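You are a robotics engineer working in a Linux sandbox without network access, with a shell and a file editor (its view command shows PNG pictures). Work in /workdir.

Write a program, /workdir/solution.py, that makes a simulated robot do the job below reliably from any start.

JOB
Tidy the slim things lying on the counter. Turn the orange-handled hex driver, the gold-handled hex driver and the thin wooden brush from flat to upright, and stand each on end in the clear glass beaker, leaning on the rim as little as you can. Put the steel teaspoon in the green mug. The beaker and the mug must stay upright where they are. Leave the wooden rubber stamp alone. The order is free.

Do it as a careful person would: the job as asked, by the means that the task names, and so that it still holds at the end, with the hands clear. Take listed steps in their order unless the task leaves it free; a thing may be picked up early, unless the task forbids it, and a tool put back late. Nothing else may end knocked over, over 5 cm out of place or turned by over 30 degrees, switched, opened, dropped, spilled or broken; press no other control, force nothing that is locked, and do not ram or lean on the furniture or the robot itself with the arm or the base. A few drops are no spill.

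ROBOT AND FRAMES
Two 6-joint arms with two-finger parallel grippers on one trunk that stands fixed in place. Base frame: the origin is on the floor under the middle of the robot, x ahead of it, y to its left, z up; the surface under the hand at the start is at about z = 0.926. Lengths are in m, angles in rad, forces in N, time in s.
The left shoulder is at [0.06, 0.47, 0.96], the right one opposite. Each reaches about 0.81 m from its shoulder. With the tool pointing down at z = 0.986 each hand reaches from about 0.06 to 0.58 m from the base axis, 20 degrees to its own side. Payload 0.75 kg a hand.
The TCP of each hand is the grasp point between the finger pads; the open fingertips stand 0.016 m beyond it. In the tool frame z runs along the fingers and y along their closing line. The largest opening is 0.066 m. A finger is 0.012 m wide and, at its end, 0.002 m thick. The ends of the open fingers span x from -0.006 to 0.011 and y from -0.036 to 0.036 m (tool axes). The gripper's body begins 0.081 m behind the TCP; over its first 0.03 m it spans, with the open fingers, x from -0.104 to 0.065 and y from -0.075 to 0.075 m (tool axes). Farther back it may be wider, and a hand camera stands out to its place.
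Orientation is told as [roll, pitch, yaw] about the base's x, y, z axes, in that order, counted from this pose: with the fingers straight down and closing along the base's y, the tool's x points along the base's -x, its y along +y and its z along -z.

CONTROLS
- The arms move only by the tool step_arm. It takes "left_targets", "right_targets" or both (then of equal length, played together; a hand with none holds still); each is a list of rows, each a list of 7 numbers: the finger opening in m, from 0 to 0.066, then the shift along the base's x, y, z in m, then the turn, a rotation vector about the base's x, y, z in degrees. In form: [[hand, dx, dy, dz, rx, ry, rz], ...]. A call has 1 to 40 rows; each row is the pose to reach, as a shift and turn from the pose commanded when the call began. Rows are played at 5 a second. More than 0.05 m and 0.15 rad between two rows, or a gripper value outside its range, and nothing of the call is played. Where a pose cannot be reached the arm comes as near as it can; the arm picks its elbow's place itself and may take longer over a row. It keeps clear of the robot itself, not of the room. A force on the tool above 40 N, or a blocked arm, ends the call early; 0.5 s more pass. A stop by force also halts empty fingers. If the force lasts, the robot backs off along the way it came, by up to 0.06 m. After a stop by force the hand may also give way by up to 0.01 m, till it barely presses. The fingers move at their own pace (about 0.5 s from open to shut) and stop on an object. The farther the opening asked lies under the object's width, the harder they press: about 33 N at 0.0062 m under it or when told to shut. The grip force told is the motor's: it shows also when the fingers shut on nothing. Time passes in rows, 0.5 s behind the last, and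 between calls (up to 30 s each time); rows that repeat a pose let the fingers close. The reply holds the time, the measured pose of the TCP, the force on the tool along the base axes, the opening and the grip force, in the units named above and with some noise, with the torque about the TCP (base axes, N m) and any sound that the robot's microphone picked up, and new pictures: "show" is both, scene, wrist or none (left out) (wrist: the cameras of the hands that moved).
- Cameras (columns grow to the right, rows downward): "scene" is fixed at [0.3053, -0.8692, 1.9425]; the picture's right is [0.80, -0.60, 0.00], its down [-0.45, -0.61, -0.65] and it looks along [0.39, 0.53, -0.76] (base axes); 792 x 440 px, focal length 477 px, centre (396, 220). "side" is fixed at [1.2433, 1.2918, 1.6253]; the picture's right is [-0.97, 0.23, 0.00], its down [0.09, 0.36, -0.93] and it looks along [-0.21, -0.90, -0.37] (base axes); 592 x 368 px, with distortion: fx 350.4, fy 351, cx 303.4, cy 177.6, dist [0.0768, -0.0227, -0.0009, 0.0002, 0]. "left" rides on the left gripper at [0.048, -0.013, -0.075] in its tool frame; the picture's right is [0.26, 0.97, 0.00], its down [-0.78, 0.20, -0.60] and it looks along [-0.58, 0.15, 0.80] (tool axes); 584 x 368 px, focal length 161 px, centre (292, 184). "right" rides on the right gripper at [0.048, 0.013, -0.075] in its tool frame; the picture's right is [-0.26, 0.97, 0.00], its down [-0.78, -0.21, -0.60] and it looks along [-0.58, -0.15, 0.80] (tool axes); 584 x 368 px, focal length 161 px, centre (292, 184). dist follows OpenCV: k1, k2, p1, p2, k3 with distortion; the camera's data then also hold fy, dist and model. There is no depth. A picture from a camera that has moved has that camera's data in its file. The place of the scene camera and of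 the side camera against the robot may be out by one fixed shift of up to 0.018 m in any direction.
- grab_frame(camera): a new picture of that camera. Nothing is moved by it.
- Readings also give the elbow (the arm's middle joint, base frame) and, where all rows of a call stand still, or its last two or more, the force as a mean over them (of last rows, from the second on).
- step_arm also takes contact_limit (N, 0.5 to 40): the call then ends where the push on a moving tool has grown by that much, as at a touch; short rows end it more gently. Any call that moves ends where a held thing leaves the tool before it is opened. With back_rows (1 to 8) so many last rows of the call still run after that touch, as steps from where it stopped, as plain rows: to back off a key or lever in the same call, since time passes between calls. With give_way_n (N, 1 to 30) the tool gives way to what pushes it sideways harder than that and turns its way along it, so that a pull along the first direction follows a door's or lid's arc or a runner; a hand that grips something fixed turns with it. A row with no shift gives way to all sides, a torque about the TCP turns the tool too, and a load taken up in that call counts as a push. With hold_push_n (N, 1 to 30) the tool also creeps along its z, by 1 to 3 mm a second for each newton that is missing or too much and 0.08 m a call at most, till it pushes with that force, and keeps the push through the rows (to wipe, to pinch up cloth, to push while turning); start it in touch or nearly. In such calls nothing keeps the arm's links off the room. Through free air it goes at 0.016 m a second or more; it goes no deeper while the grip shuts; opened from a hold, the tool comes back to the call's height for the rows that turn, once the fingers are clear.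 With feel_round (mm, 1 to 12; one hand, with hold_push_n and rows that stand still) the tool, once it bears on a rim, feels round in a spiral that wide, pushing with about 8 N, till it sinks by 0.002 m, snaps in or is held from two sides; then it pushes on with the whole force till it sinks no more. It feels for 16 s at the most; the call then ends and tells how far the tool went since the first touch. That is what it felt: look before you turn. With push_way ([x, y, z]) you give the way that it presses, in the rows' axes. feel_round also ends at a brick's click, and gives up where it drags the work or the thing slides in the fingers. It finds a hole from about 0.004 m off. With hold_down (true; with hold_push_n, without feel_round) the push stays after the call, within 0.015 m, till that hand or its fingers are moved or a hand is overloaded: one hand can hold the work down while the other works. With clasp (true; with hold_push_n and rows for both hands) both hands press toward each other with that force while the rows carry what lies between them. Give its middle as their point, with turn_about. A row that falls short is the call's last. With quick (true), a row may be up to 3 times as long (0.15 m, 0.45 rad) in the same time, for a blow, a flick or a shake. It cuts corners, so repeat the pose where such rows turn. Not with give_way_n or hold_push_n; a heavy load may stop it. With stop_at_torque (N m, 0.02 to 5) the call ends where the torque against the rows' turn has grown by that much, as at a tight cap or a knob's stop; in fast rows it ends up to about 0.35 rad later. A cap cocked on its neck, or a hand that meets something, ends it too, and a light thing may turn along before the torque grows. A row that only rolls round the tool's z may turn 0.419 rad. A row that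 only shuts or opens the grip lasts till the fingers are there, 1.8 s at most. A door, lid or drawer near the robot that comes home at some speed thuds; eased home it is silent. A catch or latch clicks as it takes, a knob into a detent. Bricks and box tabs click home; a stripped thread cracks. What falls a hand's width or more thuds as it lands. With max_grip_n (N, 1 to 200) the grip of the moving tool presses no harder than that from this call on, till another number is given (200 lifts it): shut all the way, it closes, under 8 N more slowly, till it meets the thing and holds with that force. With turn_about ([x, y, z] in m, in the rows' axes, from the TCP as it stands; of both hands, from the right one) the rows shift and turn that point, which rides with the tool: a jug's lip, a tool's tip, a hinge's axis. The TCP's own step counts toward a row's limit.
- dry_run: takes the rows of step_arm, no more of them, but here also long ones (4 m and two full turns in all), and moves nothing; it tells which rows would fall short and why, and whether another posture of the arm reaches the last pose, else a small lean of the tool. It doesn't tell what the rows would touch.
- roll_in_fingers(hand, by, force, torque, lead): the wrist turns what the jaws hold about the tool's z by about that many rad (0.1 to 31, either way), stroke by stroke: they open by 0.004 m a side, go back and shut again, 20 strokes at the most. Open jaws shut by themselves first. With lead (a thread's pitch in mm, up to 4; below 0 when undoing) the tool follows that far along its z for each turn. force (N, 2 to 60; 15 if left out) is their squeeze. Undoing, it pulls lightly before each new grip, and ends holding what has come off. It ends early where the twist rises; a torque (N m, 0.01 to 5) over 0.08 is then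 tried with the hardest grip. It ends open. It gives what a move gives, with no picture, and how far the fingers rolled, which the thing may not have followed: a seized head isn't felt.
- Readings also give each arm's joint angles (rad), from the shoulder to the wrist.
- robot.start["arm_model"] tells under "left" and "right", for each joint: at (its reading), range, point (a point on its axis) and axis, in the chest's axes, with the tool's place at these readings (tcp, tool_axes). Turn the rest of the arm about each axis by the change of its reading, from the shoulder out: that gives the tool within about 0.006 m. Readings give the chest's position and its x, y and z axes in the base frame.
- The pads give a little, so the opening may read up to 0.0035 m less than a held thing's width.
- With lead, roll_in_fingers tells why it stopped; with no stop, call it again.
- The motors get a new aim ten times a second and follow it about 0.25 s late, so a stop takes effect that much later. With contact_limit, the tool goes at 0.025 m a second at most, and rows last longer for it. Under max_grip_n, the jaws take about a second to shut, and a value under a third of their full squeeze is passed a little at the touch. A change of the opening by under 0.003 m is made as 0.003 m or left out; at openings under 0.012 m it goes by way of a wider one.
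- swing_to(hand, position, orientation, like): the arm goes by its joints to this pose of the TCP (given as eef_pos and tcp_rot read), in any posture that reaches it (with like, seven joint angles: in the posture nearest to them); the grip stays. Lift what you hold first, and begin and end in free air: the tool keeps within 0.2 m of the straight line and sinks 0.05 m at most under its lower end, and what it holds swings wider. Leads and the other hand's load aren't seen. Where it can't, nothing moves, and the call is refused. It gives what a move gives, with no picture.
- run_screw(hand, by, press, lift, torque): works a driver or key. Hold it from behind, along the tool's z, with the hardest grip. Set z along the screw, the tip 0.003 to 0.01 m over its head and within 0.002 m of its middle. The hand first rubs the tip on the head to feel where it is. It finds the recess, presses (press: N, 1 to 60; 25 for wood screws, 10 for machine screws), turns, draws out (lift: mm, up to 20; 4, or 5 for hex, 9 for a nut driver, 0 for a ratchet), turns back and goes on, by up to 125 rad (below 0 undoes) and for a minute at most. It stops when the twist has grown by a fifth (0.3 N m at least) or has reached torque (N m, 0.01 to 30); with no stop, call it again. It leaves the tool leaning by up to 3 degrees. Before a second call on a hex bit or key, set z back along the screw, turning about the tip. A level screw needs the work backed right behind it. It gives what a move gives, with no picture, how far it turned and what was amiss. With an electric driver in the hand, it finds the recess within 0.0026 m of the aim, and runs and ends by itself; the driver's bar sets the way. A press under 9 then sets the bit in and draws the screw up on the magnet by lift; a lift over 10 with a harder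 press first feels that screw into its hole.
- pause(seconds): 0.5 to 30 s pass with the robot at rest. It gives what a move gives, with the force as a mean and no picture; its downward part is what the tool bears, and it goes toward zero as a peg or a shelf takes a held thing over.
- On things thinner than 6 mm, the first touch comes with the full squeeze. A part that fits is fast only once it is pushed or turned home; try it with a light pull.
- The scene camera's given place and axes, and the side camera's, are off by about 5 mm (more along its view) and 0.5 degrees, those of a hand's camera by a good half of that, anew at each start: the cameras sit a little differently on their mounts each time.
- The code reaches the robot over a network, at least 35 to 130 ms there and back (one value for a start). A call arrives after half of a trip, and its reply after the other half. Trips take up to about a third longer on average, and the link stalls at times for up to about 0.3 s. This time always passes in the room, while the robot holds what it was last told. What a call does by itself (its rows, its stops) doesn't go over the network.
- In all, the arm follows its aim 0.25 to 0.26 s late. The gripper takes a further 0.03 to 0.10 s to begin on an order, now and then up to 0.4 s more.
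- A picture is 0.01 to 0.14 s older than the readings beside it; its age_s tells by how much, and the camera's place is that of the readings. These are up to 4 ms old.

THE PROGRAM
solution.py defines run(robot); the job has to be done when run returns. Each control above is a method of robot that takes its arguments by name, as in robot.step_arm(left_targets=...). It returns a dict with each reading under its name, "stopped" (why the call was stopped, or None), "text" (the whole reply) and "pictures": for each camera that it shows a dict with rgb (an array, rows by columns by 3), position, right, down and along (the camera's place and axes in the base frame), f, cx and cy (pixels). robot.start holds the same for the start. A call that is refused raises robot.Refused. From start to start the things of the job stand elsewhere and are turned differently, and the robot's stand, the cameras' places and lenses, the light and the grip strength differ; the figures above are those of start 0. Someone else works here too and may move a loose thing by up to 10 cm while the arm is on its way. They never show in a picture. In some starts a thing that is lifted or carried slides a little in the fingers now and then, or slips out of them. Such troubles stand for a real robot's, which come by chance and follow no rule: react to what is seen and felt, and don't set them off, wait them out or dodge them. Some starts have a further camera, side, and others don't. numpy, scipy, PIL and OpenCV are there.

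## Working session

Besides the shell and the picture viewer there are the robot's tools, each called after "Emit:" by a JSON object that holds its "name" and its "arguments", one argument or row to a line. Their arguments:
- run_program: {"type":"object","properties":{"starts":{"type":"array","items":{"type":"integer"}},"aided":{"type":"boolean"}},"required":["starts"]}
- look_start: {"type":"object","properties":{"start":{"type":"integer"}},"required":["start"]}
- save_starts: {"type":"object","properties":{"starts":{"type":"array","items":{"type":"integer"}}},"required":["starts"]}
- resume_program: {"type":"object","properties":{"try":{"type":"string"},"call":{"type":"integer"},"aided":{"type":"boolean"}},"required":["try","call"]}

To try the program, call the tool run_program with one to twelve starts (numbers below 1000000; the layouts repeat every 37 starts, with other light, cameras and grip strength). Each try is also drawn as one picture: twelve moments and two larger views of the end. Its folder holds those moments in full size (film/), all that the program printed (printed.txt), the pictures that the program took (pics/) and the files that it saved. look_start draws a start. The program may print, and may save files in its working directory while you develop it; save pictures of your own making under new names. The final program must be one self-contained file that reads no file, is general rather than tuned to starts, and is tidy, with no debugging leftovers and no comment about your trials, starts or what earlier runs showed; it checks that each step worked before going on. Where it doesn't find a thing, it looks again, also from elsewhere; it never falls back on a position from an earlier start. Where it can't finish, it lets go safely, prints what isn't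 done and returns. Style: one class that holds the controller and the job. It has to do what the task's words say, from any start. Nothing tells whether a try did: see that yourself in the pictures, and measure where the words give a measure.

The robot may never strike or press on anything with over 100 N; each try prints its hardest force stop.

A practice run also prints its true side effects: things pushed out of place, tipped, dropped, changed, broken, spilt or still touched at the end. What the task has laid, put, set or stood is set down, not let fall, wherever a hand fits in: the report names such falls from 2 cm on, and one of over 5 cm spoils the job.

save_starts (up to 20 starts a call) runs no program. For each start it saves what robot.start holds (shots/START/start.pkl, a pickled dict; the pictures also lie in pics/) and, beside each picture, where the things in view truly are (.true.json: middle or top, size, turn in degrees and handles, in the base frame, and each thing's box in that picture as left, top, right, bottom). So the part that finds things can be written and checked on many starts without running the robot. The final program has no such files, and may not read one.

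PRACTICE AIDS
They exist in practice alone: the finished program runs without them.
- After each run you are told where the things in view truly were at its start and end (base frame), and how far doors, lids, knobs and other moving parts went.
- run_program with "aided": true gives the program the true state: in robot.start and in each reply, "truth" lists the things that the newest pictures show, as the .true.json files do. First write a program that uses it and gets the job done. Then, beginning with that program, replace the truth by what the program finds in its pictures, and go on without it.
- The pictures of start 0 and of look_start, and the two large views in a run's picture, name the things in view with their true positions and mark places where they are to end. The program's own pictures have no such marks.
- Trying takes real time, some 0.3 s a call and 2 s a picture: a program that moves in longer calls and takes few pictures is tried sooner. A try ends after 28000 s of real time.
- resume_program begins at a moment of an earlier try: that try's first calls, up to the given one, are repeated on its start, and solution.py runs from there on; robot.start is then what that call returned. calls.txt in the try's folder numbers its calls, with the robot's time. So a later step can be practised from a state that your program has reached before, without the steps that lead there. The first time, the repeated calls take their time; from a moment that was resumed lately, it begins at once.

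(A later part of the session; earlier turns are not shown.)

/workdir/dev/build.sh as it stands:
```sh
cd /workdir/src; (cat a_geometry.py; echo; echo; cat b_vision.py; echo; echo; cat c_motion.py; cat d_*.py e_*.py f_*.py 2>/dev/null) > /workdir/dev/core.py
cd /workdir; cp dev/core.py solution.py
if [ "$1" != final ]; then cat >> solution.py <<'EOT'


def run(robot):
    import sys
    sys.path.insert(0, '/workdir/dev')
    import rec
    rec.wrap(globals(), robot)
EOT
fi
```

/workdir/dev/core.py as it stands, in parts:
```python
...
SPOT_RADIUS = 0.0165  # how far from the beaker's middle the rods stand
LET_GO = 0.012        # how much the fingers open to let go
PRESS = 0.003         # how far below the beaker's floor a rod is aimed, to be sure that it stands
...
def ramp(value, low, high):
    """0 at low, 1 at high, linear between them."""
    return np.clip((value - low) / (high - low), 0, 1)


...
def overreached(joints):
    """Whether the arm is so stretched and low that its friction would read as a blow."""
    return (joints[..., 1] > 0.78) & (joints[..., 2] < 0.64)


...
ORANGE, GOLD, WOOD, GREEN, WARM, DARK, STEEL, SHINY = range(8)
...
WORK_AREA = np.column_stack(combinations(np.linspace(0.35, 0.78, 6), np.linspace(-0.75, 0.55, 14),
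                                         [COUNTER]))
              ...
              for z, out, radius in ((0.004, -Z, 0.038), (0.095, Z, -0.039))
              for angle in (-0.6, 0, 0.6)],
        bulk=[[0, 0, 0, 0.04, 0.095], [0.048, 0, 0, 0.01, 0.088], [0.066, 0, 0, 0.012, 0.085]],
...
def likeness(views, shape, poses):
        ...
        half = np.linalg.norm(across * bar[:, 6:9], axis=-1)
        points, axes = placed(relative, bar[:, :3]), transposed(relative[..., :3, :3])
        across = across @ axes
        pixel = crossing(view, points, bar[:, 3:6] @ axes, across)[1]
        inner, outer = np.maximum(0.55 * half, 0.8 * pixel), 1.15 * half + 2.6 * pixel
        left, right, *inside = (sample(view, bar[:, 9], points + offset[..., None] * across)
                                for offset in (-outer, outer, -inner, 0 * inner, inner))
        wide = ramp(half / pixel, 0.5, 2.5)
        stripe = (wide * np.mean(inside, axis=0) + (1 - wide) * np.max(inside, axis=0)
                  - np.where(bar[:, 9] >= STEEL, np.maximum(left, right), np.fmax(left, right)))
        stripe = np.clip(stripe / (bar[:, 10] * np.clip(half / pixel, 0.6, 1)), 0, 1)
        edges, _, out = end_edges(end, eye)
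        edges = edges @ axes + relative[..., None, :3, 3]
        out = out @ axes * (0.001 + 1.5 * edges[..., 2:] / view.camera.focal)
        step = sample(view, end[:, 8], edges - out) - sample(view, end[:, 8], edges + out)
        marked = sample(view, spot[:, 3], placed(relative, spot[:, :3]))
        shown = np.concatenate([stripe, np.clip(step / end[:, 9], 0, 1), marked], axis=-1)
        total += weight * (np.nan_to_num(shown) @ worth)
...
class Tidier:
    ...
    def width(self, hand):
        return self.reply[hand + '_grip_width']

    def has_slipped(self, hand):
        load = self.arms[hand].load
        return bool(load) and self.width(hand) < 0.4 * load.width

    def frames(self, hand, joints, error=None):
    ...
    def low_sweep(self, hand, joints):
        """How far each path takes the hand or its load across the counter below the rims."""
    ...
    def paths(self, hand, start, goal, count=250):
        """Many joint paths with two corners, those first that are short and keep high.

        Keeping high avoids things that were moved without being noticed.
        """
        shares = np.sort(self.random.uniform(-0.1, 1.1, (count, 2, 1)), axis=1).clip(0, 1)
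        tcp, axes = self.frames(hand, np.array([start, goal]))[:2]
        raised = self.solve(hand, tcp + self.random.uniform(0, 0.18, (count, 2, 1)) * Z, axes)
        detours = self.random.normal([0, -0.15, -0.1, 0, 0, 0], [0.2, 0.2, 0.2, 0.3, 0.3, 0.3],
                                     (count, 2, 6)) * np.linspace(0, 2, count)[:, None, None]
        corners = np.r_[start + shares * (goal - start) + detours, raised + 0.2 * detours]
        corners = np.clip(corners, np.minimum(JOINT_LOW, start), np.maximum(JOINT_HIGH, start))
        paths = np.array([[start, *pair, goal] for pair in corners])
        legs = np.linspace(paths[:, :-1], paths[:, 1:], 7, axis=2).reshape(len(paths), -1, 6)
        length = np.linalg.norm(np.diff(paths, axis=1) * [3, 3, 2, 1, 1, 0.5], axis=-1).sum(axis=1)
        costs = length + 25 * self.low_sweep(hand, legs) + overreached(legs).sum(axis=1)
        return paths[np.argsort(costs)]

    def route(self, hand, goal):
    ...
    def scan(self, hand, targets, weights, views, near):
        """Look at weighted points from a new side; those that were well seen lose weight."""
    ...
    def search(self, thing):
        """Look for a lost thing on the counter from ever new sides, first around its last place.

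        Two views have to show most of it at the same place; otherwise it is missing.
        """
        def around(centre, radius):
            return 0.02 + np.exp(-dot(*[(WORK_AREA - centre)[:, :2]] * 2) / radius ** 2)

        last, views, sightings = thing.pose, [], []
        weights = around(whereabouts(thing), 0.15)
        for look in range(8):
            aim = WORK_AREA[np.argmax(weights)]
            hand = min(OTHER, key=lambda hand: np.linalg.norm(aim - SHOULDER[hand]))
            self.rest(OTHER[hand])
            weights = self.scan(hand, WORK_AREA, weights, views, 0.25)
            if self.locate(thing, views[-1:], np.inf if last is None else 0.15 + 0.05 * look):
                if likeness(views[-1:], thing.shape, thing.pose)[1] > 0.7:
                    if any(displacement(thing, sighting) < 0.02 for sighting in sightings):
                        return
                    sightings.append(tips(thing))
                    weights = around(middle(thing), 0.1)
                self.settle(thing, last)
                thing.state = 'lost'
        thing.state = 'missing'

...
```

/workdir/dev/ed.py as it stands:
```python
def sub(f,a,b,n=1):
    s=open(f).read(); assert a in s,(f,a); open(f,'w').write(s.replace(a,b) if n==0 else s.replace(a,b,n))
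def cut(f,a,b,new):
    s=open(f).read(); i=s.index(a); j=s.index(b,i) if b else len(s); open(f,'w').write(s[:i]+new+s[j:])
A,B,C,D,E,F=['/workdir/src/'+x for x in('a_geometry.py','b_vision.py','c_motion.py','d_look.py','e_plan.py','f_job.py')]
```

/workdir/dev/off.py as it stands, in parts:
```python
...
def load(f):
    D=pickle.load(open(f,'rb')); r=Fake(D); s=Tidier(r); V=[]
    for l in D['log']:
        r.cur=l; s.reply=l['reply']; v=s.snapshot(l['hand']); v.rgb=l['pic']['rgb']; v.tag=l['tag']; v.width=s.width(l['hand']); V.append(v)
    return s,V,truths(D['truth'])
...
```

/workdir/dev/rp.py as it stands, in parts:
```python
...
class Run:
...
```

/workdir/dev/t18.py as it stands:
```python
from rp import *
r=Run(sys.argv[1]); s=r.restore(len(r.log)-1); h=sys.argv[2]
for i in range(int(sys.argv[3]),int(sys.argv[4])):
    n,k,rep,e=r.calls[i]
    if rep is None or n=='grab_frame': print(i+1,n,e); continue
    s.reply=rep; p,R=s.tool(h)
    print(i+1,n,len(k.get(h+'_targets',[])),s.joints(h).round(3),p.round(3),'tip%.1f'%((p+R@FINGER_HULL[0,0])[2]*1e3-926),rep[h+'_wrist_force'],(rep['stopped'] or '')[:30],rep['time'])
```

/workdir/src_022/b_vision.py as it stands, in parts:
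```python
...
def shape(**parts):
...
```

```bash
cd /workdir; cat > /tmp/e2.py <<'E'
from ed import *
sub(B,'''        stripe = (wide * np.mean(inside, axis=0) + (1 - wide) * np.max(inside, axis=0)
''','''        filled = np.where(bar[:, 9] == GREEN, np.min(inside, axis=0), np.mean(inside, axis=0))
        stripe = (wide * filled + (1 - wide) * np.max(inside, axis=0)
''')
sub(B,"for angle in (-0.6, 0, 0.6)],","for angle in np.linspace(-1, 1, 5)],")
sub(C,'''        load = self.arms[hand].load
        return bool(load) and self.width(hand) < 0.4 * load.width
''','''        return bool(self.arms[hand].load) and self.width(hand) < EMPTY
''')
sub(A,"LET_GO = 0.012 ","EMPTY = 0.0009        # the opening under which shut fingers hold nothing\nLET_GO = 0.012 ")
sub(C,'''        costs = length + 25 * self.low_sweep(hand, legs) + overreached(legs).sum(axis=1)
        return paths[np.argsort(costs)]
''','''        stretch = overreached(legs) + 0.4 * ramp(legs[..., 2], 0.8, 0.5)
        return paths[np.argsort(length + 25 * self.low_sweep(hand, legs) + stretch.sum(axis=1))]
''')
sub(F,'''        Two views have to show most of it at the same place; otherwise it is missing.
''','''        Two views have to show enough of it at the same place; otherwise it is missing.
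''')
sub(F,'''        last, views, sightings = thing.pose, [], []
''','''        last, views, sightings = thing.pose, [], []
        targets, enough = WORK_AREA + thing.shape.seed[1][2] * Z, 0.45 if thing.shape.round else 0.7
''')
sub(F,"self.scan(hand, WORK_AREA, weights, views, 0.25)","self.scan(hand, targets, weights, views, 0.25)")
sub(F,"thing.shape, thing.pose)[1] > 0.7:","thing.shape, thing.pose)[1] > enough:")
E
PYTHONPATH=dev python /tmp/e2.py; sh dev/build.sh; awk 'length>100' dev/core.py; grep -n "load\.width" dev/core.py; grep "brush" runs/024_start76/trace.txt | grep -v locate | cut -c1-170; echo;  grep "brush" runs/024_start80/trace.txt | grep -v locate| cut -c1-170; cd dev; OMP_NUM_THREADS=1 python t14.py 2>&1 | tail -5; head -30 t14.py
```

```text
1703:        if self.clearance(hand, self.solve(hand, tool[:3, 3], tool[:3, :3]), load.width) < -0.004:
174 plan brush right 2.0 s123 p-0 r0  
200 #110 measure brush True [] tip in thing [121.6   0.8  -4.1] pitch -2.2 yaw -0.5 foot [-81.2 -35.  107.2] lean [2.1 0.4]
204 #115 measure brush True [] tip in thing [122.5   1.9  -3.3] pitch -1.7 yaw -0.9 foot [-13.5  -6.7 108.9] lean [-0.2 -0.7]
208 #120 measure brush True [] tip in thing [122.3   1.6  -4.3] pitch -2.1 yaw -1.5 foot [-17.1  -9.5  54.5] lean [1.1 0.3]
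212 #125 measure brush True [] tip in thing [122.7   1.9  -3.9] pitch -2.2 yaw -1.8 foot [-13.7  -8.7  58.1] lean [0.1 0.1]
216 #129 measure brush True [] tip in thing [121.2   1.1  -0.2] pitch -4.4 yaw -1.6 foot [-14.8  -8.3  18.8] lean [2.  0.8]
220 #134 measure brush True [] tip in thing [118.4   1.3   3.3] pitch -7.3 yaw 0.3 foot [-16.8 -12.6  18.3] lean [2.2 3.1]
224 #139 measure brush True [] tip in thing [121.5   1.8  -3.2] pitch -3.0 yaw -0.7 foot [-13.4  -6.7  11.5] lean [-3.6 -2.1]
228 #144 measure brush False [] tip in thing [121.5   1.8  -3.2] pitch -3.0 yaw -0.7 foot [-13.8  -9.   15.1] lean [0.2 0.3]
231 #149 measure brush True [] tip in thing [119.9   2.4   0.6] pitch -5.0 yaw -0.2 foot [-12.9  -7.9  12.5] lean [0.8 0.6]
235 #154 measure brush False [] tip in thing [119.9   2.4   0.6] pitch -5.0 yaw -0.2 foot [-14.9  -9.   18. ] lean [0.1 0.1]
238 #159 measure brush True [] tip in thing [118.7   3.1   4.8] pitch -7.1 yaw -0.7 foot [-16.2  -4.9  14.2] lean [ 1.2 -0.3]
243 #162 inspect brush True [] foot [-18.1  -2.9  14.1] lean [-3.3 -2.8]

218 plan brush right 1.2 s123 p22 r0  
237 #108 measure brush True [] tip in thing [119.4   0.3  -4.5] pitch 23.0 yaw -0.2 foot [-34.8 -78.6 102.3] lean [0.5 0.2]
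241 #112 measure brush True [] tip in thing [121.4   0.3  -4.2] pitch 22.6 yaw -0.3 foot [ -7.6 -11.4 106.3] lean [0.3 0.2]
245 #116 measure brush True [] tip in thing [120.6   0.6  -4.6] pitch 22.8 yaw -0.4 foot [-11.1 -10.7 114.2] lean [-0.3 -0.5]
249 #120 measure brush True [] tip in thing [122.1  -0.2  -4.2] pitch 22.7 yaw -0.7 foot [-10.4 -14.5  46.2] lean [1.  0.7]
253 #124 measure brush True [] tip in thing [ 1.203e+02  1.000e-01 -3.800e+00] pitch 22.4 yaw -1.3 foot [-11.9 -13.5   8.4] lean [1.4 0.5]
256 #128 measure brush True [] tip in thing [120.2   0.7  -4.3] pitch 22.2 yaw -1.5 foot [ -8.6 -13.5   8.3] lean [0.1 0. ]
261 #131 inspect brush True [] foot [ -9.  -14.6   8.8] lean [ 0.6 -0.1]
from t8 import *
for n in map(int,sys.argv[1:]):
    s=world(n); o=[]
    def at(h,q): s.reply=dict(s.reply); s.reply[h+'_joint angles']=list(np.insert(q*JOINT_SIGN[h],2,0))
    for h in OTHER: at(h,REST)
    def go(h,tool):
        q=s.solve(h,tool[:3,3],tool[:3,:3]); t0=time.time(); q0=s.joints(h); p=s.route(h,q); dt=time.time()-t0
        L=lambda p:np.linalg.norm(np.diff(p,axis=0)*[3,3,2,1,1,.5],axis=1).sum(); S=lambda p:s.low_sweep(h,resample(p,0.03)[0][None])[0]
        d=np.array([q0,q]); o.append('%.1f/%.1f %.0f/%.0fmm %.1fs'%(L(p),L(d),S(p)*1e3,S(d)*1e3,dt)); at(h,q)
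    for name in ('orange driver','brush'):
        t=s.things[name]; p=s.plan(t)
        if p.shift_first: continue
        h=p.hand; tool=t.pose@p.pinch.tool; s.reply[h+'_grip_width']=0.026
        go(h,drawn_back(tool,0.05)); l=lifted(tool); at(h,s.solve(h,l[:3,3],l[:3,:3])); s.reply[h+'_grip_width']=0.003
        s.arms[h].load=Record(thing=t,held=p.pinch.held,width=0.003); t.state='held'
        go(h,s.way_in(h,t,p.pinch.held,s.spot(t,h)).tools[0]); s.arms[h].load=None; at(h,REST)
    print(n,' | '.join(o))
```

View /workdir/runs/024_start76/film.png

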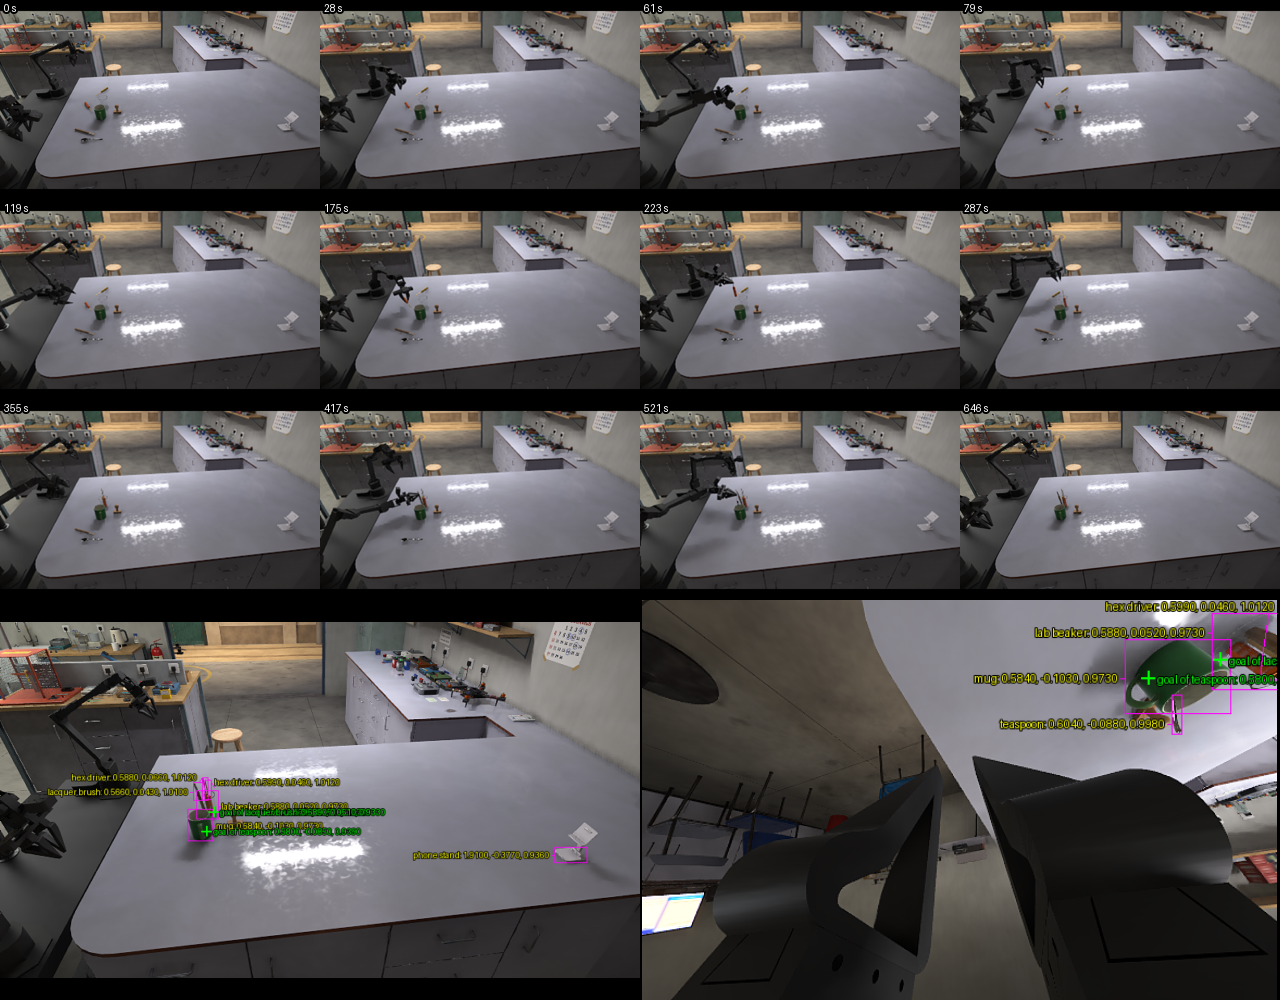

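```bash
cd /workdir; rm -rf src_025; cp -r src src_025; cd dev; OMP_NUM_THREADS=1 python t14.py 0 6 27 31; df -h /workdir | tail -1; du -sh /workdir/runs
```

```text
0 3.8/3.7 13/69mm 0.1s | 2.7/1.8 15/125mm 0.1s | 3.6/3.3 7/74mm 0.0s | 3.4/2.6 6/301mm 0.1s
6 4.4/4.3 17/73mm 0.0s | 2.8/2.5 26/264mm 0.1s | 3.6/3.5 8/72mm 0.0s | 3.5/2.6 5/303mm 0.1s
27 4.3/4.2 16/69mm 0.0s | 2.7/2.5 52/233mm 0.1s | 3.7/3.6 10/77mm 0.0s | 3.1/2.1 4/287mm 0.1s
31 3.7/3.6 10/33mm 0.1s | 4.1/3.1 21/305mm 0.1s
/dev/vda        252G  6.6G   75G   9% /
4.9G	/workdir/runs
```

Emit:
{"name": "run_program", "arguments": {
  "starts": [81,82,83,84,85,86,87,88,89,90,91,92]
}}

```text
start 81: the program ran to its end; ended at 521 s after 271 calls; force stops 0; side effects: none; picture: runs/025_start81/film.png
truly, at the start (base frame, m): hex driver middle [0.565, 0.105, 0.934], turned 0.0 degrees; lab beaker middle [0.454, -0.01, 0.973], turned 65.0 degrees; phone stand middle [1.86, -0.363, 0.936], turned -2.0 degrees; hex driver middle [0.58, 0.268, 0.934], turned 55.0 degrees; lacquer brush middle [0.559, -0.227, 0.931], turned -173.0 degrees; teaspoon middle [0.494, -0.31, 0.933], turned -37.0 degrees; mug middle [0.603, -0.07, 0.973], turned 83.0 degrees
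truly, at the end (base frame, m): hex driver middle [0.471, -0.014, 1.012], turned -117.0 degrees; lab beaker middle [0.454, -0.01, 0.973], turned 65.0 degrees; phone stand middle [1.86, -0.363, 0.936], turned -2.0 degrees; hex driver middle [0.455, 0.007, 1.012], turned -122.0 degrees; lacquer brush middle [0.446, -0.024, 1.01], turned -142.0 degrees; teaspoon middle [0.62, -0.101, 0.997], turned 141.0 degrees; mug middle [0.603, -0.071, 0.973], turned 83.0 degrees
197 spoon: it has slipped out of the fingers
218 spoon: it has slipped out of the fingers
refound [('beaker', 'standing', [-0.3, 2.1]), ('mug', 'standing', [-4.1, 2.6])]
leans [('ora', 'stand', 0.4), ('gol', 'stand', 1.8), ('bru', 'stand', 1.0), ('spo', 'insid', 0.4)]

start 82: the program ran to its end; ended at 565 s after 315 calls; force stops 0; side effects: none; picture: runs/025_start82/film.png
truly, at the start (base frame, m): hex driver middle [0.475, 0.149, 0.934], turned -165.0 degrees; lab beaker middle [0.68, 0.102, 0.973], turned 167.0 degrees; phone stand middle [1.953, -0.338, 0.936], turned 170.0 degrees; hex driver middle [0.657, 0.277, 0.934], turned -41.0 degrees; lacquer brush middle [0.512, -0.254, 0.931], turned 115.0 degrees; teaspoon middle [0.643, -0.301, 0.933], turned -172.0 degrees; mug middle [0.712, -0.165, 0.973], turned -20.0 degrees
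truly, at the end (base frame, m): hex driver middle [0.679, 0.086, 1.012], turned -101.0 degrees; lab beaker middle [0.68, 0.101, 0.973], turned 167.0 degrees; phone stand middle [1.953, -0.338, 0.936], turned 170.0 degrees; hex driver middle [0.692, 0.107, 1.012], turned -100.0 degrees; lacquer brush middle [0.665, 0.104, 1.01], turned 126.0 degrees; teaspoon middle [0.708, -0.14, 0.998], turned -125.0 degrees; mug middle [0.712, -0.165, 0.973], turned -20.0 degrees
truly, parts that move: counter cabinet first top drawer slides from 0 (shut) to 380 (open) mm: 0 at the start, 0 to 0 on the way, 0 at the end
refound [('beaker', 'standing', [0.5, 1.4]), ('mug', 'standing', [1.2, 0.8])]
leans [('ora', 'stand', 0.3), ('gol', 'stand', 0.4), ('bru', 'stand', 2.3), ('spo', 'insid', 0.4)]

start 83: the program ran to its end; ended at 525 s after 259 calls; force stops 0; side effects: none; picture: runs/025_start83/film.png
truly, at the start (base frame, m): hex driver middle [0.46, 0.146, 0.934], turned 72.0 degrees; lab beaker middle [0.523, 0.047, 0.973], turned 48.0 degrees; phone stand middle [1.825, -0.387, 0.936], turned -79.0 degrees; hex driver middle [0.469, 0.274, 0.934], turned 46.0 degrees; lacquer brush middle [0.584, -0.294, 0.931], turned -97.0 degrees; teaspoon middle [0.486, -0.342, 0.933], turned 49.0 degrees; mug middle [0.466, -0.164, 0.973], turned -134.0 degrees
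truly, at the end (base frame, m): hex driver middle [0.541, 0.051, 1.012], turned -157.0 degrees; lab beaker middle [0.523, 0.047, 0.973], turned 48.0 degrees; phone stand middle [1.825, -0.387, 0.936], turned -79.0 degrees; hex driver middle [0.525, 0.063, 1.012], turned -113.0 degrees; lacquer brush middle [0.516, 0.033, 1.01], turned -117.0 degrees; teaspoon middle [0.5, -0.143, 0.998], turned -169.0 degrees; mug middle [0.466, -0.164, 0.973], turned -134.0 degrees
186 spoon: it has slipped out of the fingers
207 spoon: it has slipped out of the fingers
refound [('beaker', 'standing', [-0.4, -3.9]), ('mug', 'standing', [-1.7, 0.8])]
leans [('ora', 'stand', 1.3), ('gol', 'stand', 0.4), ('bru', 'stand', 1.4), ('spo', 'insid', 0.4)]

start 84: the program ran to its end; ended at 626 s after 342 calls; force stops 0; side effects: none; picture: runs/025_start84/film.png
truly, at the start (base frame, m): hex driver middle [0.58, 0.217, 0.934], turned 105.0 degrees; lab beaker middle [0.595, 0.103, 0.973], turned 40.0 degrees; phone stand middle [1.709, -0.335, 0.936], turned 23.0 degrees; hex driver middle [0.495, 0.352, 0.934], turned -26.0 degrees; lacquer brush middle [0.575, -0.125, 0.931], turned -81.0 degrees; teaspoon middle [0.523, -0.274, 0.933], turned -157.0 degrees; mug middle [0.438, 0.011, 0.973], turned 146.0 degrees
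truly, at the end (base frame, m): hex driver middle [0.612, 0.11, 1.012], turned -149.0 degrees; lab beaker middle [0.595, 0.103, 0.973], turned 40.0 degrees; phone stand middle [1.709, -0.335, 0.936], turned 23.0 degrees; hex driver middle [0.595, 0.087, 1.012], turned -107.0 degrees; lacquer brush middle [0.586, 0.115, 1.01], turned 121.0 degrees; teaspoon middle [0.462, 0.024, 0.998], turned -87.0 degrees; mug middle [0.441, 0.01, 0.973], turned 148.0 degrees
91 gold driver: it has slipped out of the fingers
refound [('beaker', 'standing', [0.8, -0.4]), ('mug', 'standing', [-4.1, -0.3])]
leans [('ora', 'stand', 0.3), ('gol', 'stand', 1.4), ('bru', 'stand', 0.9), ('spo', 'insid', 0.5)]

start 85: the program ran to its end; ended at 486 s after 245 calls; force stops 0; side effects: none; picture: runs/025_start85/film.png
truly, at the start (base frame, m): hex driver middle [0.381, 0.17, 0.934], turned 90.0 degrees; lab beaker middle [0.406, 0.03, 0.973], turned 180.0 degrees; phone stand middle [1.656, -0.445, 0.936], turned 155.0 degrees; hex driver middle [0.381, 0.25, 0.934], turned 90.0 degrees; lacquer brush middle [0.502, -0.136, 0.931], turned 94.0 degrees; teaspoon middle [0.493, -0.257, 0.933], turned 12.0 degrees; mug middle [0.386, -0.09, 0.973], turned -180.0 degrees
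truly, at the end (base frame, m): hex driver middle [0.424, 0.029, 1.012], turned -164.0 degrees; lab beaker middle [0.406, 0.03, 0.973], turned -180.0 degrees; phone stand middle [1.656, -0.445, 0.936], turned 155.0 degrees; hex driver middle [0.4, 0.046, 1.012], turned -165.0 degrees; lacquer brush middle [0.393, 0.014, 1.01], turned -117.0 degrees; teaspoon middle [0.416, -0.069, 0.998], turned -114.0 degrees; mug middle [0.386, -0.09, 0.973], turned -180.0 degrees
truly, parts that move: counter cabinet first top drawer slides from 0 (shut) to 380 (open) mm: 0 at the start, 0 to 0 on the way, 0 at the end
refound [('beaker', 'standing', [-1.3, -2.3]), ('mug', 'standing', [-1.3, 2.7])]
leans [('ora', 'stand', 0.0), ('gol', 'stand', 0.6), ('bru', 'stand', 1.6), ('spo', 'insid', 0.3)]

start 86: the program ran to its end; ended at 559 s after 286 calls; force stops 0; side effects: none; picture: runs/025_start86/film.png
truly, at the start (base frame, m): hex driver middle [0.565, 0.152, 0.934], turned -93.0 degrees; lab beaker middle [0.532, 0.029, 0.973], turned 104.0 degrees; phone stand middle [1.865, -0.327, 0.936], turned 8.0 degrees; hex driver middle [0.576, 0.285, 0.934], turned 63.0 degrees; lacquer brush middle [0.47, -0.243, 0.931], turned 0.0 degrees; teaspoon middle [0.529, -0.427, 0.933], turned 107.0 degrees; mug middle [0.501, -0.162, 0.973], turned 155.0 degrees
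truly, at the end (base frame, m): hex driver middle [0.552, 0.028, 1.012], turned -112.0 degrees; lab beaker middle [0.533, 0.029, 0.973], turned 104.0 degrees; phone stand middle [1.865, -0.327, 0.936], turned 8.0 degrees; hex driver middle [0.531, 0.046, 1.012], turned -139.0 degrees; lacquer brush middle [0.525, 0.016, 1.01], turned -171.0 degrees; teaspoon middle [0.513, -0.145, 0.999], turned -78.0 degrees; mug middle [0.501, -0.163, 0.973], turned 155.0 degrees
truly, parts that move: counter cabinet first top drawer slides from 0 (shut) to 380 (open) mm: 0 at the start, 0 to 0 on the way, 0 at the end
refound [('beaker', 'standing', [0.6, -1.8]), ('mug', 'standing', [-2.6, 6.9])]
leans [('ora', 'stand', 0.4), ('gol', 'stand', 0.5), ('bru', 'stand', 0.3), ('spo', 'insid', 0.5)]

start 87: the program ran to its end; ended at 661 s after 387 calls; force stops 0; side effects: none; picture: runs/025_start87/film.png
truly, at the start (base frame, m): hex driver middle [0.485, 0.109, 0.934], turned 174.0 degrees; lab beaker middle [0.62, 0.071, 0.973], turned 124.0 degrees; phone stand middle [2.028, -0.492, 0.936], turned -64.0 degrees; hex driver middle [0.554, 0.334, 0.934], turned -39.0 degrees; lacquer brush middle [0.584, -0.207, 0.931], turned 170.0 degrees; teaspoon middle [0.639, -0.314, 0.933], turned -104.0 degrees; mug middle [0.531, -0.081, 0.973], turned -35.0 degrees
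truly, at the end (base frame, m): hex driver middle [0.606, 0.076, 1.006], turned -78.0 degrees; lab beaker middle [0.627, 0.072, 0.973], turned 111.0 degrees; phone stand middle [2.028, -0.492, 0.936], turned -64.0 degrees; hex driver middle [0.647, 0.082, 1.012], turned -147.0 degrees; lacquer brush middle [0.611, 0.093, 1.01], turned 128.0 degrees; teaspoon middle [0.54, -0.071, 0.998], turned 172.0 degrees; mug middle [0.531, -0.081, 0.973], turned -35.0 degrees
301 spoon: it is not where it was
refound [('beaker', 'standing', [-7.2, -1.2]), ('mug', 'standing', [-2.8, 0.4])]
leans [('ora', 'stand', 27.6), ('gol', 'stand', 1.8), ('bru', 'stand', 7.1), ('spo', 'insid', 0.7)]

start 88: the program ran to its end; ended at 445 s after 232 calls; force stops 0; side effects: none; picture: runs/025_start88/film.png
truly, at the start (base frame, m): hex driver middle [0.508, 0.172, 0.934], turned -86.0 degrees; lab beaker middle [0.462, 0.086, 0.973], turned 121.0 degrees; phone stand middle [1.866, -0.365, 0.936], turned -25.0 degrees; hex driver middle [0.493, 0.33, 0.934], turned 15.0 degrees; lacquer brush middle [0.517, -0.198, 0.931], turned 172.0 degrees; teaspoon middle [0.438, -0.363, 0.933], turned -73.0 degrees; mug middle [0.501, -0.073, 0.973], turned 72.0 degrees
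truly, at the end (base frame, m): hex driver middle [0.474, 0.086, 1.012], turned 169.0 degrees; lab beaker middle [0.462, 0.087, 0.973], turned 121.0 degrees; phone stand middle [1.866, -0.365, 0.936], turned -25.0 degrees; hex driver middle [0.453, 0.102, 1.012], turned -112.0 degrees; lacquer brush middle [0.452, 0.074, 1.01], turned 69.0 degrees; teaspoon middle [0.495, -0.066, 0.998], turned -81.0 degrees; mug middle [0.501, -0.073, 0.973], turned 72.0 degrees
refound [('beaker', 'standing', [0.3, 0.1]), ('mug', 'standing', [-1.6, -0.2])]
leans [('ora', 'stand', 0.5), ('gol', 'stand', 0.9), ('bru', 'stand', 0.7), ('spo', 'insid', 0.6)]

start 89: the program ran to its end; ended at 525 s after 278 calls; force stops 0; side effects: none; picture: runs/025_start89/film.png
truly, at the start (base frame, m): hex driver middle [0.563, 0.085, 0.934], turned -95.0 degrees; lab beaker middle [0.474, -0.02, 0.973], turned -158.0 degrees; phone stand middle [1.795, -0.389, 0.936], turned -2.0 degrees; hex driver middle [0.553, 0.327, 0.934], turned 99.0 degrees; lacquer brush middle [0.45, -0.247, 0.931], turned -167.0 degrees; teaspoon middle [0.494, -0.422, 0.933], turned 88.0 degrees; mug middle [0.615, -0.208, 0.973], turned -68.0 degrees
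truly, at the end (base frame, m): hex driver middle [0.475, 0.024, 1.012], turned -152.0 degrees; lab beaker middle [0.466, 0.004, 0.973], turned -168.0 degrees; phone stand middle [1.795, -0.389, 0.936], turned -2.0 degrees; hex driver middle [0.468, -0.002, 1.012], turned -113.0 degrees; lacquer brush middle [0.453, -0.013, 1.01], turned -160.0 degrees; teaspoon middle [0.63, -0.199, 0.997], turned 163.0 degrees; mug middle [0.615, -0.208, 0.973], turned -68.0 degrees
refound [('beaker', 'standing', [-0.5, -0.0]), ('mug', 'standing', [1.9, 0.3])]
leans [('ora', 'stand', 0.6), ('gol', 'stand', 4.4), ('bru', 'stand', 1.7), ('spo', 'insid', 0.8)]

start 90: the program ran to its end; ended at 572 s after 316 calls; force stops 0; side effects: none; picture: runs/025_start90/film.png
truly, at the start (base frame, m): hex driver middle [0.572, 0.163, 0.934], turned 114.0 degrees; lab beaker middle [0.571, 0.039, 0.973], turned -49.0 degrees; phone stand middle [1.83, -0.525, 0.936], turned -13.0 degrees; hex driver middle [0.566, 0.331, 0.934], turned -34.0 degrees; lacquer brush middle [0.561, -0.191, 0.931], turned -7.0 degrees; teaspoon middle [0.582, -0.321, 0.933], turned -160.0 degrees; mug middle [0.492, -0.09, 0.973], turned 180.0 degrees
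truly, at the end (base frame, m): hex driver middle [0.588, 0.036, 1.012], turned -107.0 degrees; lab beaker middle [0.571, 0.039, 0.973], turned -49.0 degrees; phone stand middle [1.83, -0.525, 0.936], turned -13.0 degrees; hex driver middle [0.568, 0.057, 1.012], turned -155.0 degrees; lacquer brush middle [0.559, 0.026, 1.01], turned -152.0 degrees; teaspoon middle [0.532, -0.099, 0.998], turned 164.0 degrees; mug middle [0.492, -0.09, 0.973], turned -180.0 degrees
179 brush: it has slipped out of the fingers
refound [('beaker', 'standing', [0.6, -0.6]), ('mug', 'standing', [-13.9, 3.7])]
leans [('ora', 'stand', 1.1), ('gol', 'stand', 0.6), ('bru', 'stand', 0.4), ('spo', 'insid', 1.0)]

start 91: the program ran to its end; ended at 640 s after 367 calls; force stops 0; side effects: none; picture: runs/025_start91/film.png
truly, at the start (base frame, m): hex driver middle [0.424, 0.039, 0.934], turned 131.0 degrees; lab beaker middle [0.581, -0.005, 0.973], turned -50.0 degrees; phone stand middle [1.836, -0.418, 0.936], turned -48.0 degrees; hex driver middle [0.558, 0.172, 0.934], turned -102.0 degrees; lacquer brush middle [0.47, -0.235, 0.931], turned 99.0 degrees; teaspoon middle [0.571, -0.354, 0.933], turned -157.0 degrees; mug middle [0.581, -0.201, 0.973], turned 39.0 degrees
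truly, at the end (base frame, m): hex driver middle [0.598, -0.01, 1.012], turned -112.0 degrees; lab beaker middle [0.581, -0.005, 0.973], turned -50.0 degrees; phone stand middle [1.836, -0.418, 0.936], turned -48.0 degrees; hex driver middle [0.583, 0.01, 1.012], turned -151.0 degrees; lacquer brush middle [0.57, -0.015, 1.01], turned -165.0 degrees; teaspoon middle [0.587, -0.225, 0.998], turned 147.0 degrees; mug middle [0.581, -0.201, 0.973], turned 39.0 degrees
truly, parts that move: counter cabinet first top drawer slides from 0 (shut) to 380 (open) mm: 0 at the start, 0 to 0 on the way, 0 at the end
201 brush: it has slipped out of the fingers
222 brush: it has slipped out of the fingers
307 spoon: it has slipped out of the fingers
refound [('beaker', 'standing', [0.7, 0.2]), ('mug', 'standing', [1.8, 2.2])]
leans [('ora', 'stand', 0.3), ('gol', 'stand', 0.5), ('bru', 'stand', 0.2), ('spo', 'insid', 0.5)]

start 92: the program ran to its end; ended at 676 s after 291 calls; force stops 0; side effects: spoon on the floor; picture: runs/025_start92/film.png
truly, at the start (base frame, m): hex driver middle [0.422, 0.12, 0.934], turned 90.0 degrees; lab beaker middle [0.515, 0.031, 0.973], turned 84.0 degrees; phone stand middle [1.756, -0.566, 0.936], turned -20.0 degrees; hex driver middle [0.481, 0.172, 0.934], turned 93.0 degrees; lacquer brush middle [0.415, -0.24, 0.931], turned 0.0 degrees; teaspoon middle [0.415, -0.31, 0.933], turned 0.0 degrees; mug middle [0.535, -0.072, 0.973], turned 1.0 degrees
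truly, at the end (base frame, m): hex driver middle [0.535, 0.028, 1.012], turned -156.0 degrees; lab beaker middle [0.515, 0.031, 0.973], turned 84.0 degrees; phone stand middle [1.756, -0.566, 0.936], turned -20.0 degrees; hex driver middle [0.516, 0.046, 1.012], turned -160.0 degrees; lacquer brush middle [0.508, 0.018, 1.009], turned -31.0 degrees; teaspoon middle [0.001, -0.427, 0.008], turned 170.0 degrees; mug middle [0.535, -0.072, 0.973], turned 1.0 degrees
189 spoon: it has slipped out of the fingers
209 spoon: it has slipped out of the fingers
277 Not done: the spoon is missing, not in the mug.
refound [('beaker', 'standing', [1.1, -0.2]), ('mug', 'standing', [-2.2, 1.2])]
leans [('ora', 'stand', 0.9), ('gol', 'stand', 0.7), ('bru', 'stand', 1.0), ('spo', 'missi', 90.6)]
```

```bash
cd /workdir; awk '$1>=168 && $1<=225' runs/025_start92/trace.txt | cut -c1-190; cd dev; export OMP_NUM_THREADS=1; python t18.py 025_start92 right 184 214; python - <<'E'
from rp import *
r=Run('025_start92')
print([(i+1,r.calls[i][2]['right_grip_width']) for i in range(184,213) if r.calls[i][0]!='grab_frame'])
for i in (188,208): print(r.calls[i][2]['text'][:600])
E
```

```text
168 #105 locate beaker True [] [0.5138 0.0339 0.926 ] [1. 0. 0.]
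168 #106 measure brush True [] tip in thing [124.7  -0.2  -6.8] pitch 13.1 yaw -1.3 foot [-10.4 -12.5  10.3] lean [0.3 0.5]
170 grip right 0.0247 0.0249 tipz 134.3
171 glide right [4.510e-01 1.000e-03 1.079e+00] err [0.9 0.7 0.4] [ 0.1  0.2 -0.1] tipz 146.8 F [11.0, 18.8, -0.7]
173 #109 inspect brush True [] foot [ -8.7 -12.7  10. ] lean [ 0.9 -0.6]
173 plan spoon right 2.3 s98 p15 r0  
175 grip left 0.066 0.0657 tipz 275.6
176 grip right 0.026 0.0249 tipz 146.7
178 #111 locate spoon True [] [ 0.4865 -0.3081  0.933 ] [-1.     0.003  0.   ]
180 glide right [ 0.377 -0.308  0.962] err [-0.8 -1.1  0.6] [ 0.2 -0.1 -0.7] tipz 21.2 F [13.4, 7.8, -1.0]
181 #113 locate spoon True [] [ 0.4865 -0.3051  0.933 ] [-1.    -0.025  0.   ]
182 grip right 0.017 0.0167 tipz 21.1
184 glide right [ 0.381 -0.308  0.947] err [-0.6  0.1 -1.3] [-0.2  0.2  0.1] tipz 3.8 F [-11.8, -6.5, -4.7]
186 glide right [ 0.382 -0.308  0.94 ] err [0.  0.8 2. ] [ 0.3 -0.2 -0.4] tipz 0.3 F [-5.3, 0.9, 18.0]
187 grip right 0.0 0.0067 tipz 0.7
188 glide right [ 0.377 -0.308  0.987] err [-0.5  0.1  1. ] [ 0.  -0.4  0.2] tipz 46.7 F [-0.5, -1.2, -9.7]
189 PRINT spoon: it has slipped out of the fingers
192 #115 locate spoon True [] [ 0.4342 -0.3103  0.933 ] [-0.999  0.048  0.   ]
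194 #117 locate spoon True [] [ 0.4384 -0.3065  0.933 ] [-1.    -0.023  0.   ]
194 plan spoon right 2.4 s98 p22 r0  
195 grip left 0.066 0.0657 tipz 276.3
196 grip right 0.026 0.026 tipz 120.6
198 #119 locate spoon True [] [ 0.4384 -0.307   0.933 ] [-1.    -0.013  0.   ]
200 glide right [ 0.325 -0.309  0.961] err [-0.6 -0.1 -0.6] [-0.   0.3 -0.2] tipz 19.8 F [-9.5, -6.1, -5.6]
201 #121 locate spoon True [] [ 0.4384 -0.3074  0.933 ] [-1.    -0.009  0.   ]
202 grip right 0.017 0.0169 tipz 20.3
204 glide right [ 0.331 -0.308  0.946] err [ 0.3 -2.4 -1.2] [-0.5  0.1  0. ] tipz 4.3 F [0.8, -2.1, 2.4]
206 glide right [ 0.332 -0.308  0.94 ] err [0.1 0.9 2.7] [-0.  -0.5  0.3] tipz 1.7 F [-7.0, -2.6, 21.0]
207 grip right 0.0 0.0063 tipz 1.5
208 glide right [ 0.325 -0.308  0.986] err [ 0.1 -0.8 -0.1] [ 0.3  0.  -0.1] tipz 45.3 F [0.8, -0.6, -11.4]
209 PRINT spoon: it has slipped out of the fingers
212 #123 locate spoon False [] [ 0.4402 -0.3105  1.0715] [-1.     0.012 -0.01 ]
214 #125 locate spoon False [] [ 0.4402 -0.3105  1.0715] [-1.     0.012 -0.01 ]
217 #127 locate spoon True [] [ 0.2998 -0.1087  0.933 ] [-0.491  0.871  0.   ]
219 #129 locate spoon False [] [ 0.4402 -0.3105  1.0715] [-1.     0.012 -0.01 ]
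221 #131 locate spoon False [] [ 0.4402 -0.3105  1.0715] [-1.     0.012 -0.01 ]
224 #133 locate spoon True [] [ 0.2642 -0.0546  0.933 ] [-0.437  0.899  0.   ]
185 step_arm 4 [ 0.545 -0.058  2.068 -0.187  0.904 -2.543] [ 0.382 -0.307  0.942] tip1.1 [2.0, 4.0, 17.3]  363.3
186 step_arm 2 [ 0.546 -0.058  2.07  -0.19   0.902 -2.532] [ 0.382 -0.307  0.942] tip0.6 [-5.3, 0.9, 18.0]  364.3
187 step_arm 2 [ 0.543 -0.058  2.07  -0.199  0.899 -2.532] [ 0.384 -0.309  0.942] tip1.0 [-3.3, -1.0, 15.1]  365.5
188 step_arm 10 [ 0.555 -0.131  1.986 -0.18   1.058 -2.559] [ 0.377 -0.308  0.988] tip47.0 [-0.5, -1.2, -9.7]  368.1
189 step_arm 36 [ 0.532 -0.18   1.749 -0.12   1.295 -2.609] [ 0.382 -0.304  1.075] tip133.8 [3.6, 1.0, 3.8] stopped in row 5 (right hand): 370.4
190 swing_to 0 [ 0.532 -0.18   1.749 -0.12   1.295 -2.609] [ 0.382 -0.304  1.075] tip133.8 [-1.7, -1.1, -4.8]  371.5
191 step_arm 8 [ 0.318  0.143  1.405  0.077  1.82  -2.798] [ 0.395 -0.341  1.062] tip116.6 [-17.4, -5.0, -9.4]  373.7
192 grab_frame None
193 step_arm 28 [ 0.602 -0.236  1.916  0.106  0.923  0.384] [ 0.371 -0.234  1.063] tip118.0 [12.4, 7.4, 5.4]  380.6
194 grab_frame None
195 step_arm 0 [ 0.602 -0.237  1.918  0.108  0.922  0.384] [ 0.371 -0.234  1.062] tip117.7 [11.6, 7.2, 5.7]  382.1
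196 step_arm 2 [ 0.602 -0.237  1.918  0.108  0.923  0.384] [ 0.371 -0.234  1.062] tip117.6 [1.8, 1.4, 2.4]  384.6
197 step_arm 31 [ 0.737 -0.36   2.227 -0.325  0.988 -2.304] [ 0.314 -0.309  0.99 ] tip49.8 [1.6, 0.8, 8.4]  391.5
198 grab_frame None
199 step_arm 6 [ 0.714 -0.29   2.269 -0.353  0.871 -2.276] [ 0.326 -0.308  0.961] tip21.8 [0.0, 2.2, 8.2]  393.6
200 step_arm 2 [ 0.714 -0.288  2.267 -0.346  0.885 -2.274] [ 0.324 -0.309  0.96 ] tip20.7 [-9.5, -6.1, -5.6]  394.6
201 grab_frame None
202 step_arm 2 [ 0.714 -0.288  2.265 -0.344  0.885 -2.276] [ 0.325 -0.308  0.961] tip21.3 [-6.9, -4.7, -5.6]  395.9
203 step_arm 5 [ 0.696 -0.25   2.286 -0.358  0.812 -2.265] [ 0.332 -0.307  0.947] tip6.9 [0.6, 2.3, 7.6]  397.5
204 step_arm 2 [ 0.696 -0.248  2.288 -0.367  0.826 -2.265] [ 0.331 -0.311  0.945] tip5.3 [0.8, -2.1, 2.4]  398.5
205 step_arm 5 [ 0.702 -0.241  2.295 -0.377  0.801 -2.251] [ 0.332 -0.308  0.942] tip2.6 [-3.4, -3.2, 13.9]  400.1
206 step_arm 2 [ 0.702 -0.241  2.295 -0.377  0.799 -2.251] [ 0.333 -0.307  0.942] tip2.7 [-7.0, -2.6, 21.0]  401.1
207 step_arm 2 [ 0.696 -0.241  2.295 -0.37   0.796 -2.26 ] [ 0.333 -0.308  0.942] tip2.5 [-10.5, -4.2, 16.4]  402.4
208 step_arm 10 [ 0.71  -0.325  2.21  -0.325  0.967 -2.309] [ 0.325 -0.309  0.986] tip46.2 [0.8, -0.6, -11.4]  405.0
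209 step_arm 40 [ 0.698 -0.353  1.918 -0.295  1.271 -2.393] [ 0.334 -0.309  1.08 ] tip140.4 [1.2, 0.4, 1.3] stopped in row 6 (right hand): 407.3
210 swing_to 0 [ 0.698 -0.353  1.92  -0.295  1.269 -2.393] [ 0.334 -0.309  1.079] tip139.8 [0.7, 2.5, 0.0]  408.6
211 step_arm 25 [ 0.705  0.222  1.307 -0.607  1.892  0.202] [ 0.41  -0.312  1.091] tip150.9 [-14.2, -12.3, -9.3]  414.2
212 grab_frame None
213 step_arm 27 [ 0.574 -0.449  1.962 -0.183  1.379 -2.796] [ 0.307 -0.349  1.082] tip141.3 [8.6, 8.7, 9.6]  420.8
214 grab_frame None
[(185, 0.0171), (186, 0.0167), (187, 0.0067), (188, 0.0067), (189, 0.0), (190, 0.0), (191, 0.0), (193, 0.0), (195, 0.0), (196, 0.026), (197, 0.026), (199, 0.026), (200, 0.026), (202, 0.0169), (203, 0.0169), (204, 0.0169), (205, 0.0165), (206, 0.0163), (207, 0.0063), (208, 0.0063), (209, 0.0), (210, 0.0), (211, 0.0), (213, 0.0)]
time: 370.4
left_eef_pos: [0.335, 0.4708, 1.2168]
left_tcp_rot: [0.002, -0.541, 0.0]
left_wrist_force: [-2.1, -1.7, -5.7]
left_ft_torque: [0.11, -0.44, 0.03]
left_grip_width: 0.0657
left_grip_force: 0.2
left_joint angles: [-0.002, -0.51, 0.0, 1.606, -0.002, 1.506, 0.0]
left_elbow: [-0.0352, 0.47, 1.251]
right_eef_pos: [0.3818, -0.3076, 1.0758]
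right_tcp_rot: [-0.037, 0.298, -3.131]
right_wrist_force: [3.6, 1.0, 3.8]
right_ft_torque: [-0.04, 0.24, -0.02]
right_grip_width: 0.0
right_grip_force: 25.9
right_joint angles: [0.532, -0.18, 0.0, 1.749, -0.12, 1.295, -2.609]
right_elbow: [0.0641, -0.467
time: 407.3
left_eef_pos: [0.3353, 0.4709, 1.2171]
left_tcp_rot: [0.002, -0.54, 0.002]
left_wrist_force: [-0.3, 0.5, -0.9]
left_ft_torque: [0.05, 0.0, 0.02]
left_grip_width: 0.0657
left_grip_force: 0.1
left_joint angles: [-0.002, -0.508, 0.0, 1.602, -0.002, 1.508, -0.002]
left_elbow: [-0.0339, 0.4699, 1.251]
right_eef_pos: [0.3346, -0.3118, 1.0812]
right_tcp_rot: [0.018, 0.421, 3.138]
right_wrist_force: [1.2, 0.4, 1.3]
right_ft_torque: [-0.01, -0.06, 0.03]
right_grip_width: 0.0
right_grip_force: 23.2
right_joint angles: [0.698, -0.353, 0.0, 1.918, -0.295, 1.271, -2.393]
right_elbow: [0.023, -0
```

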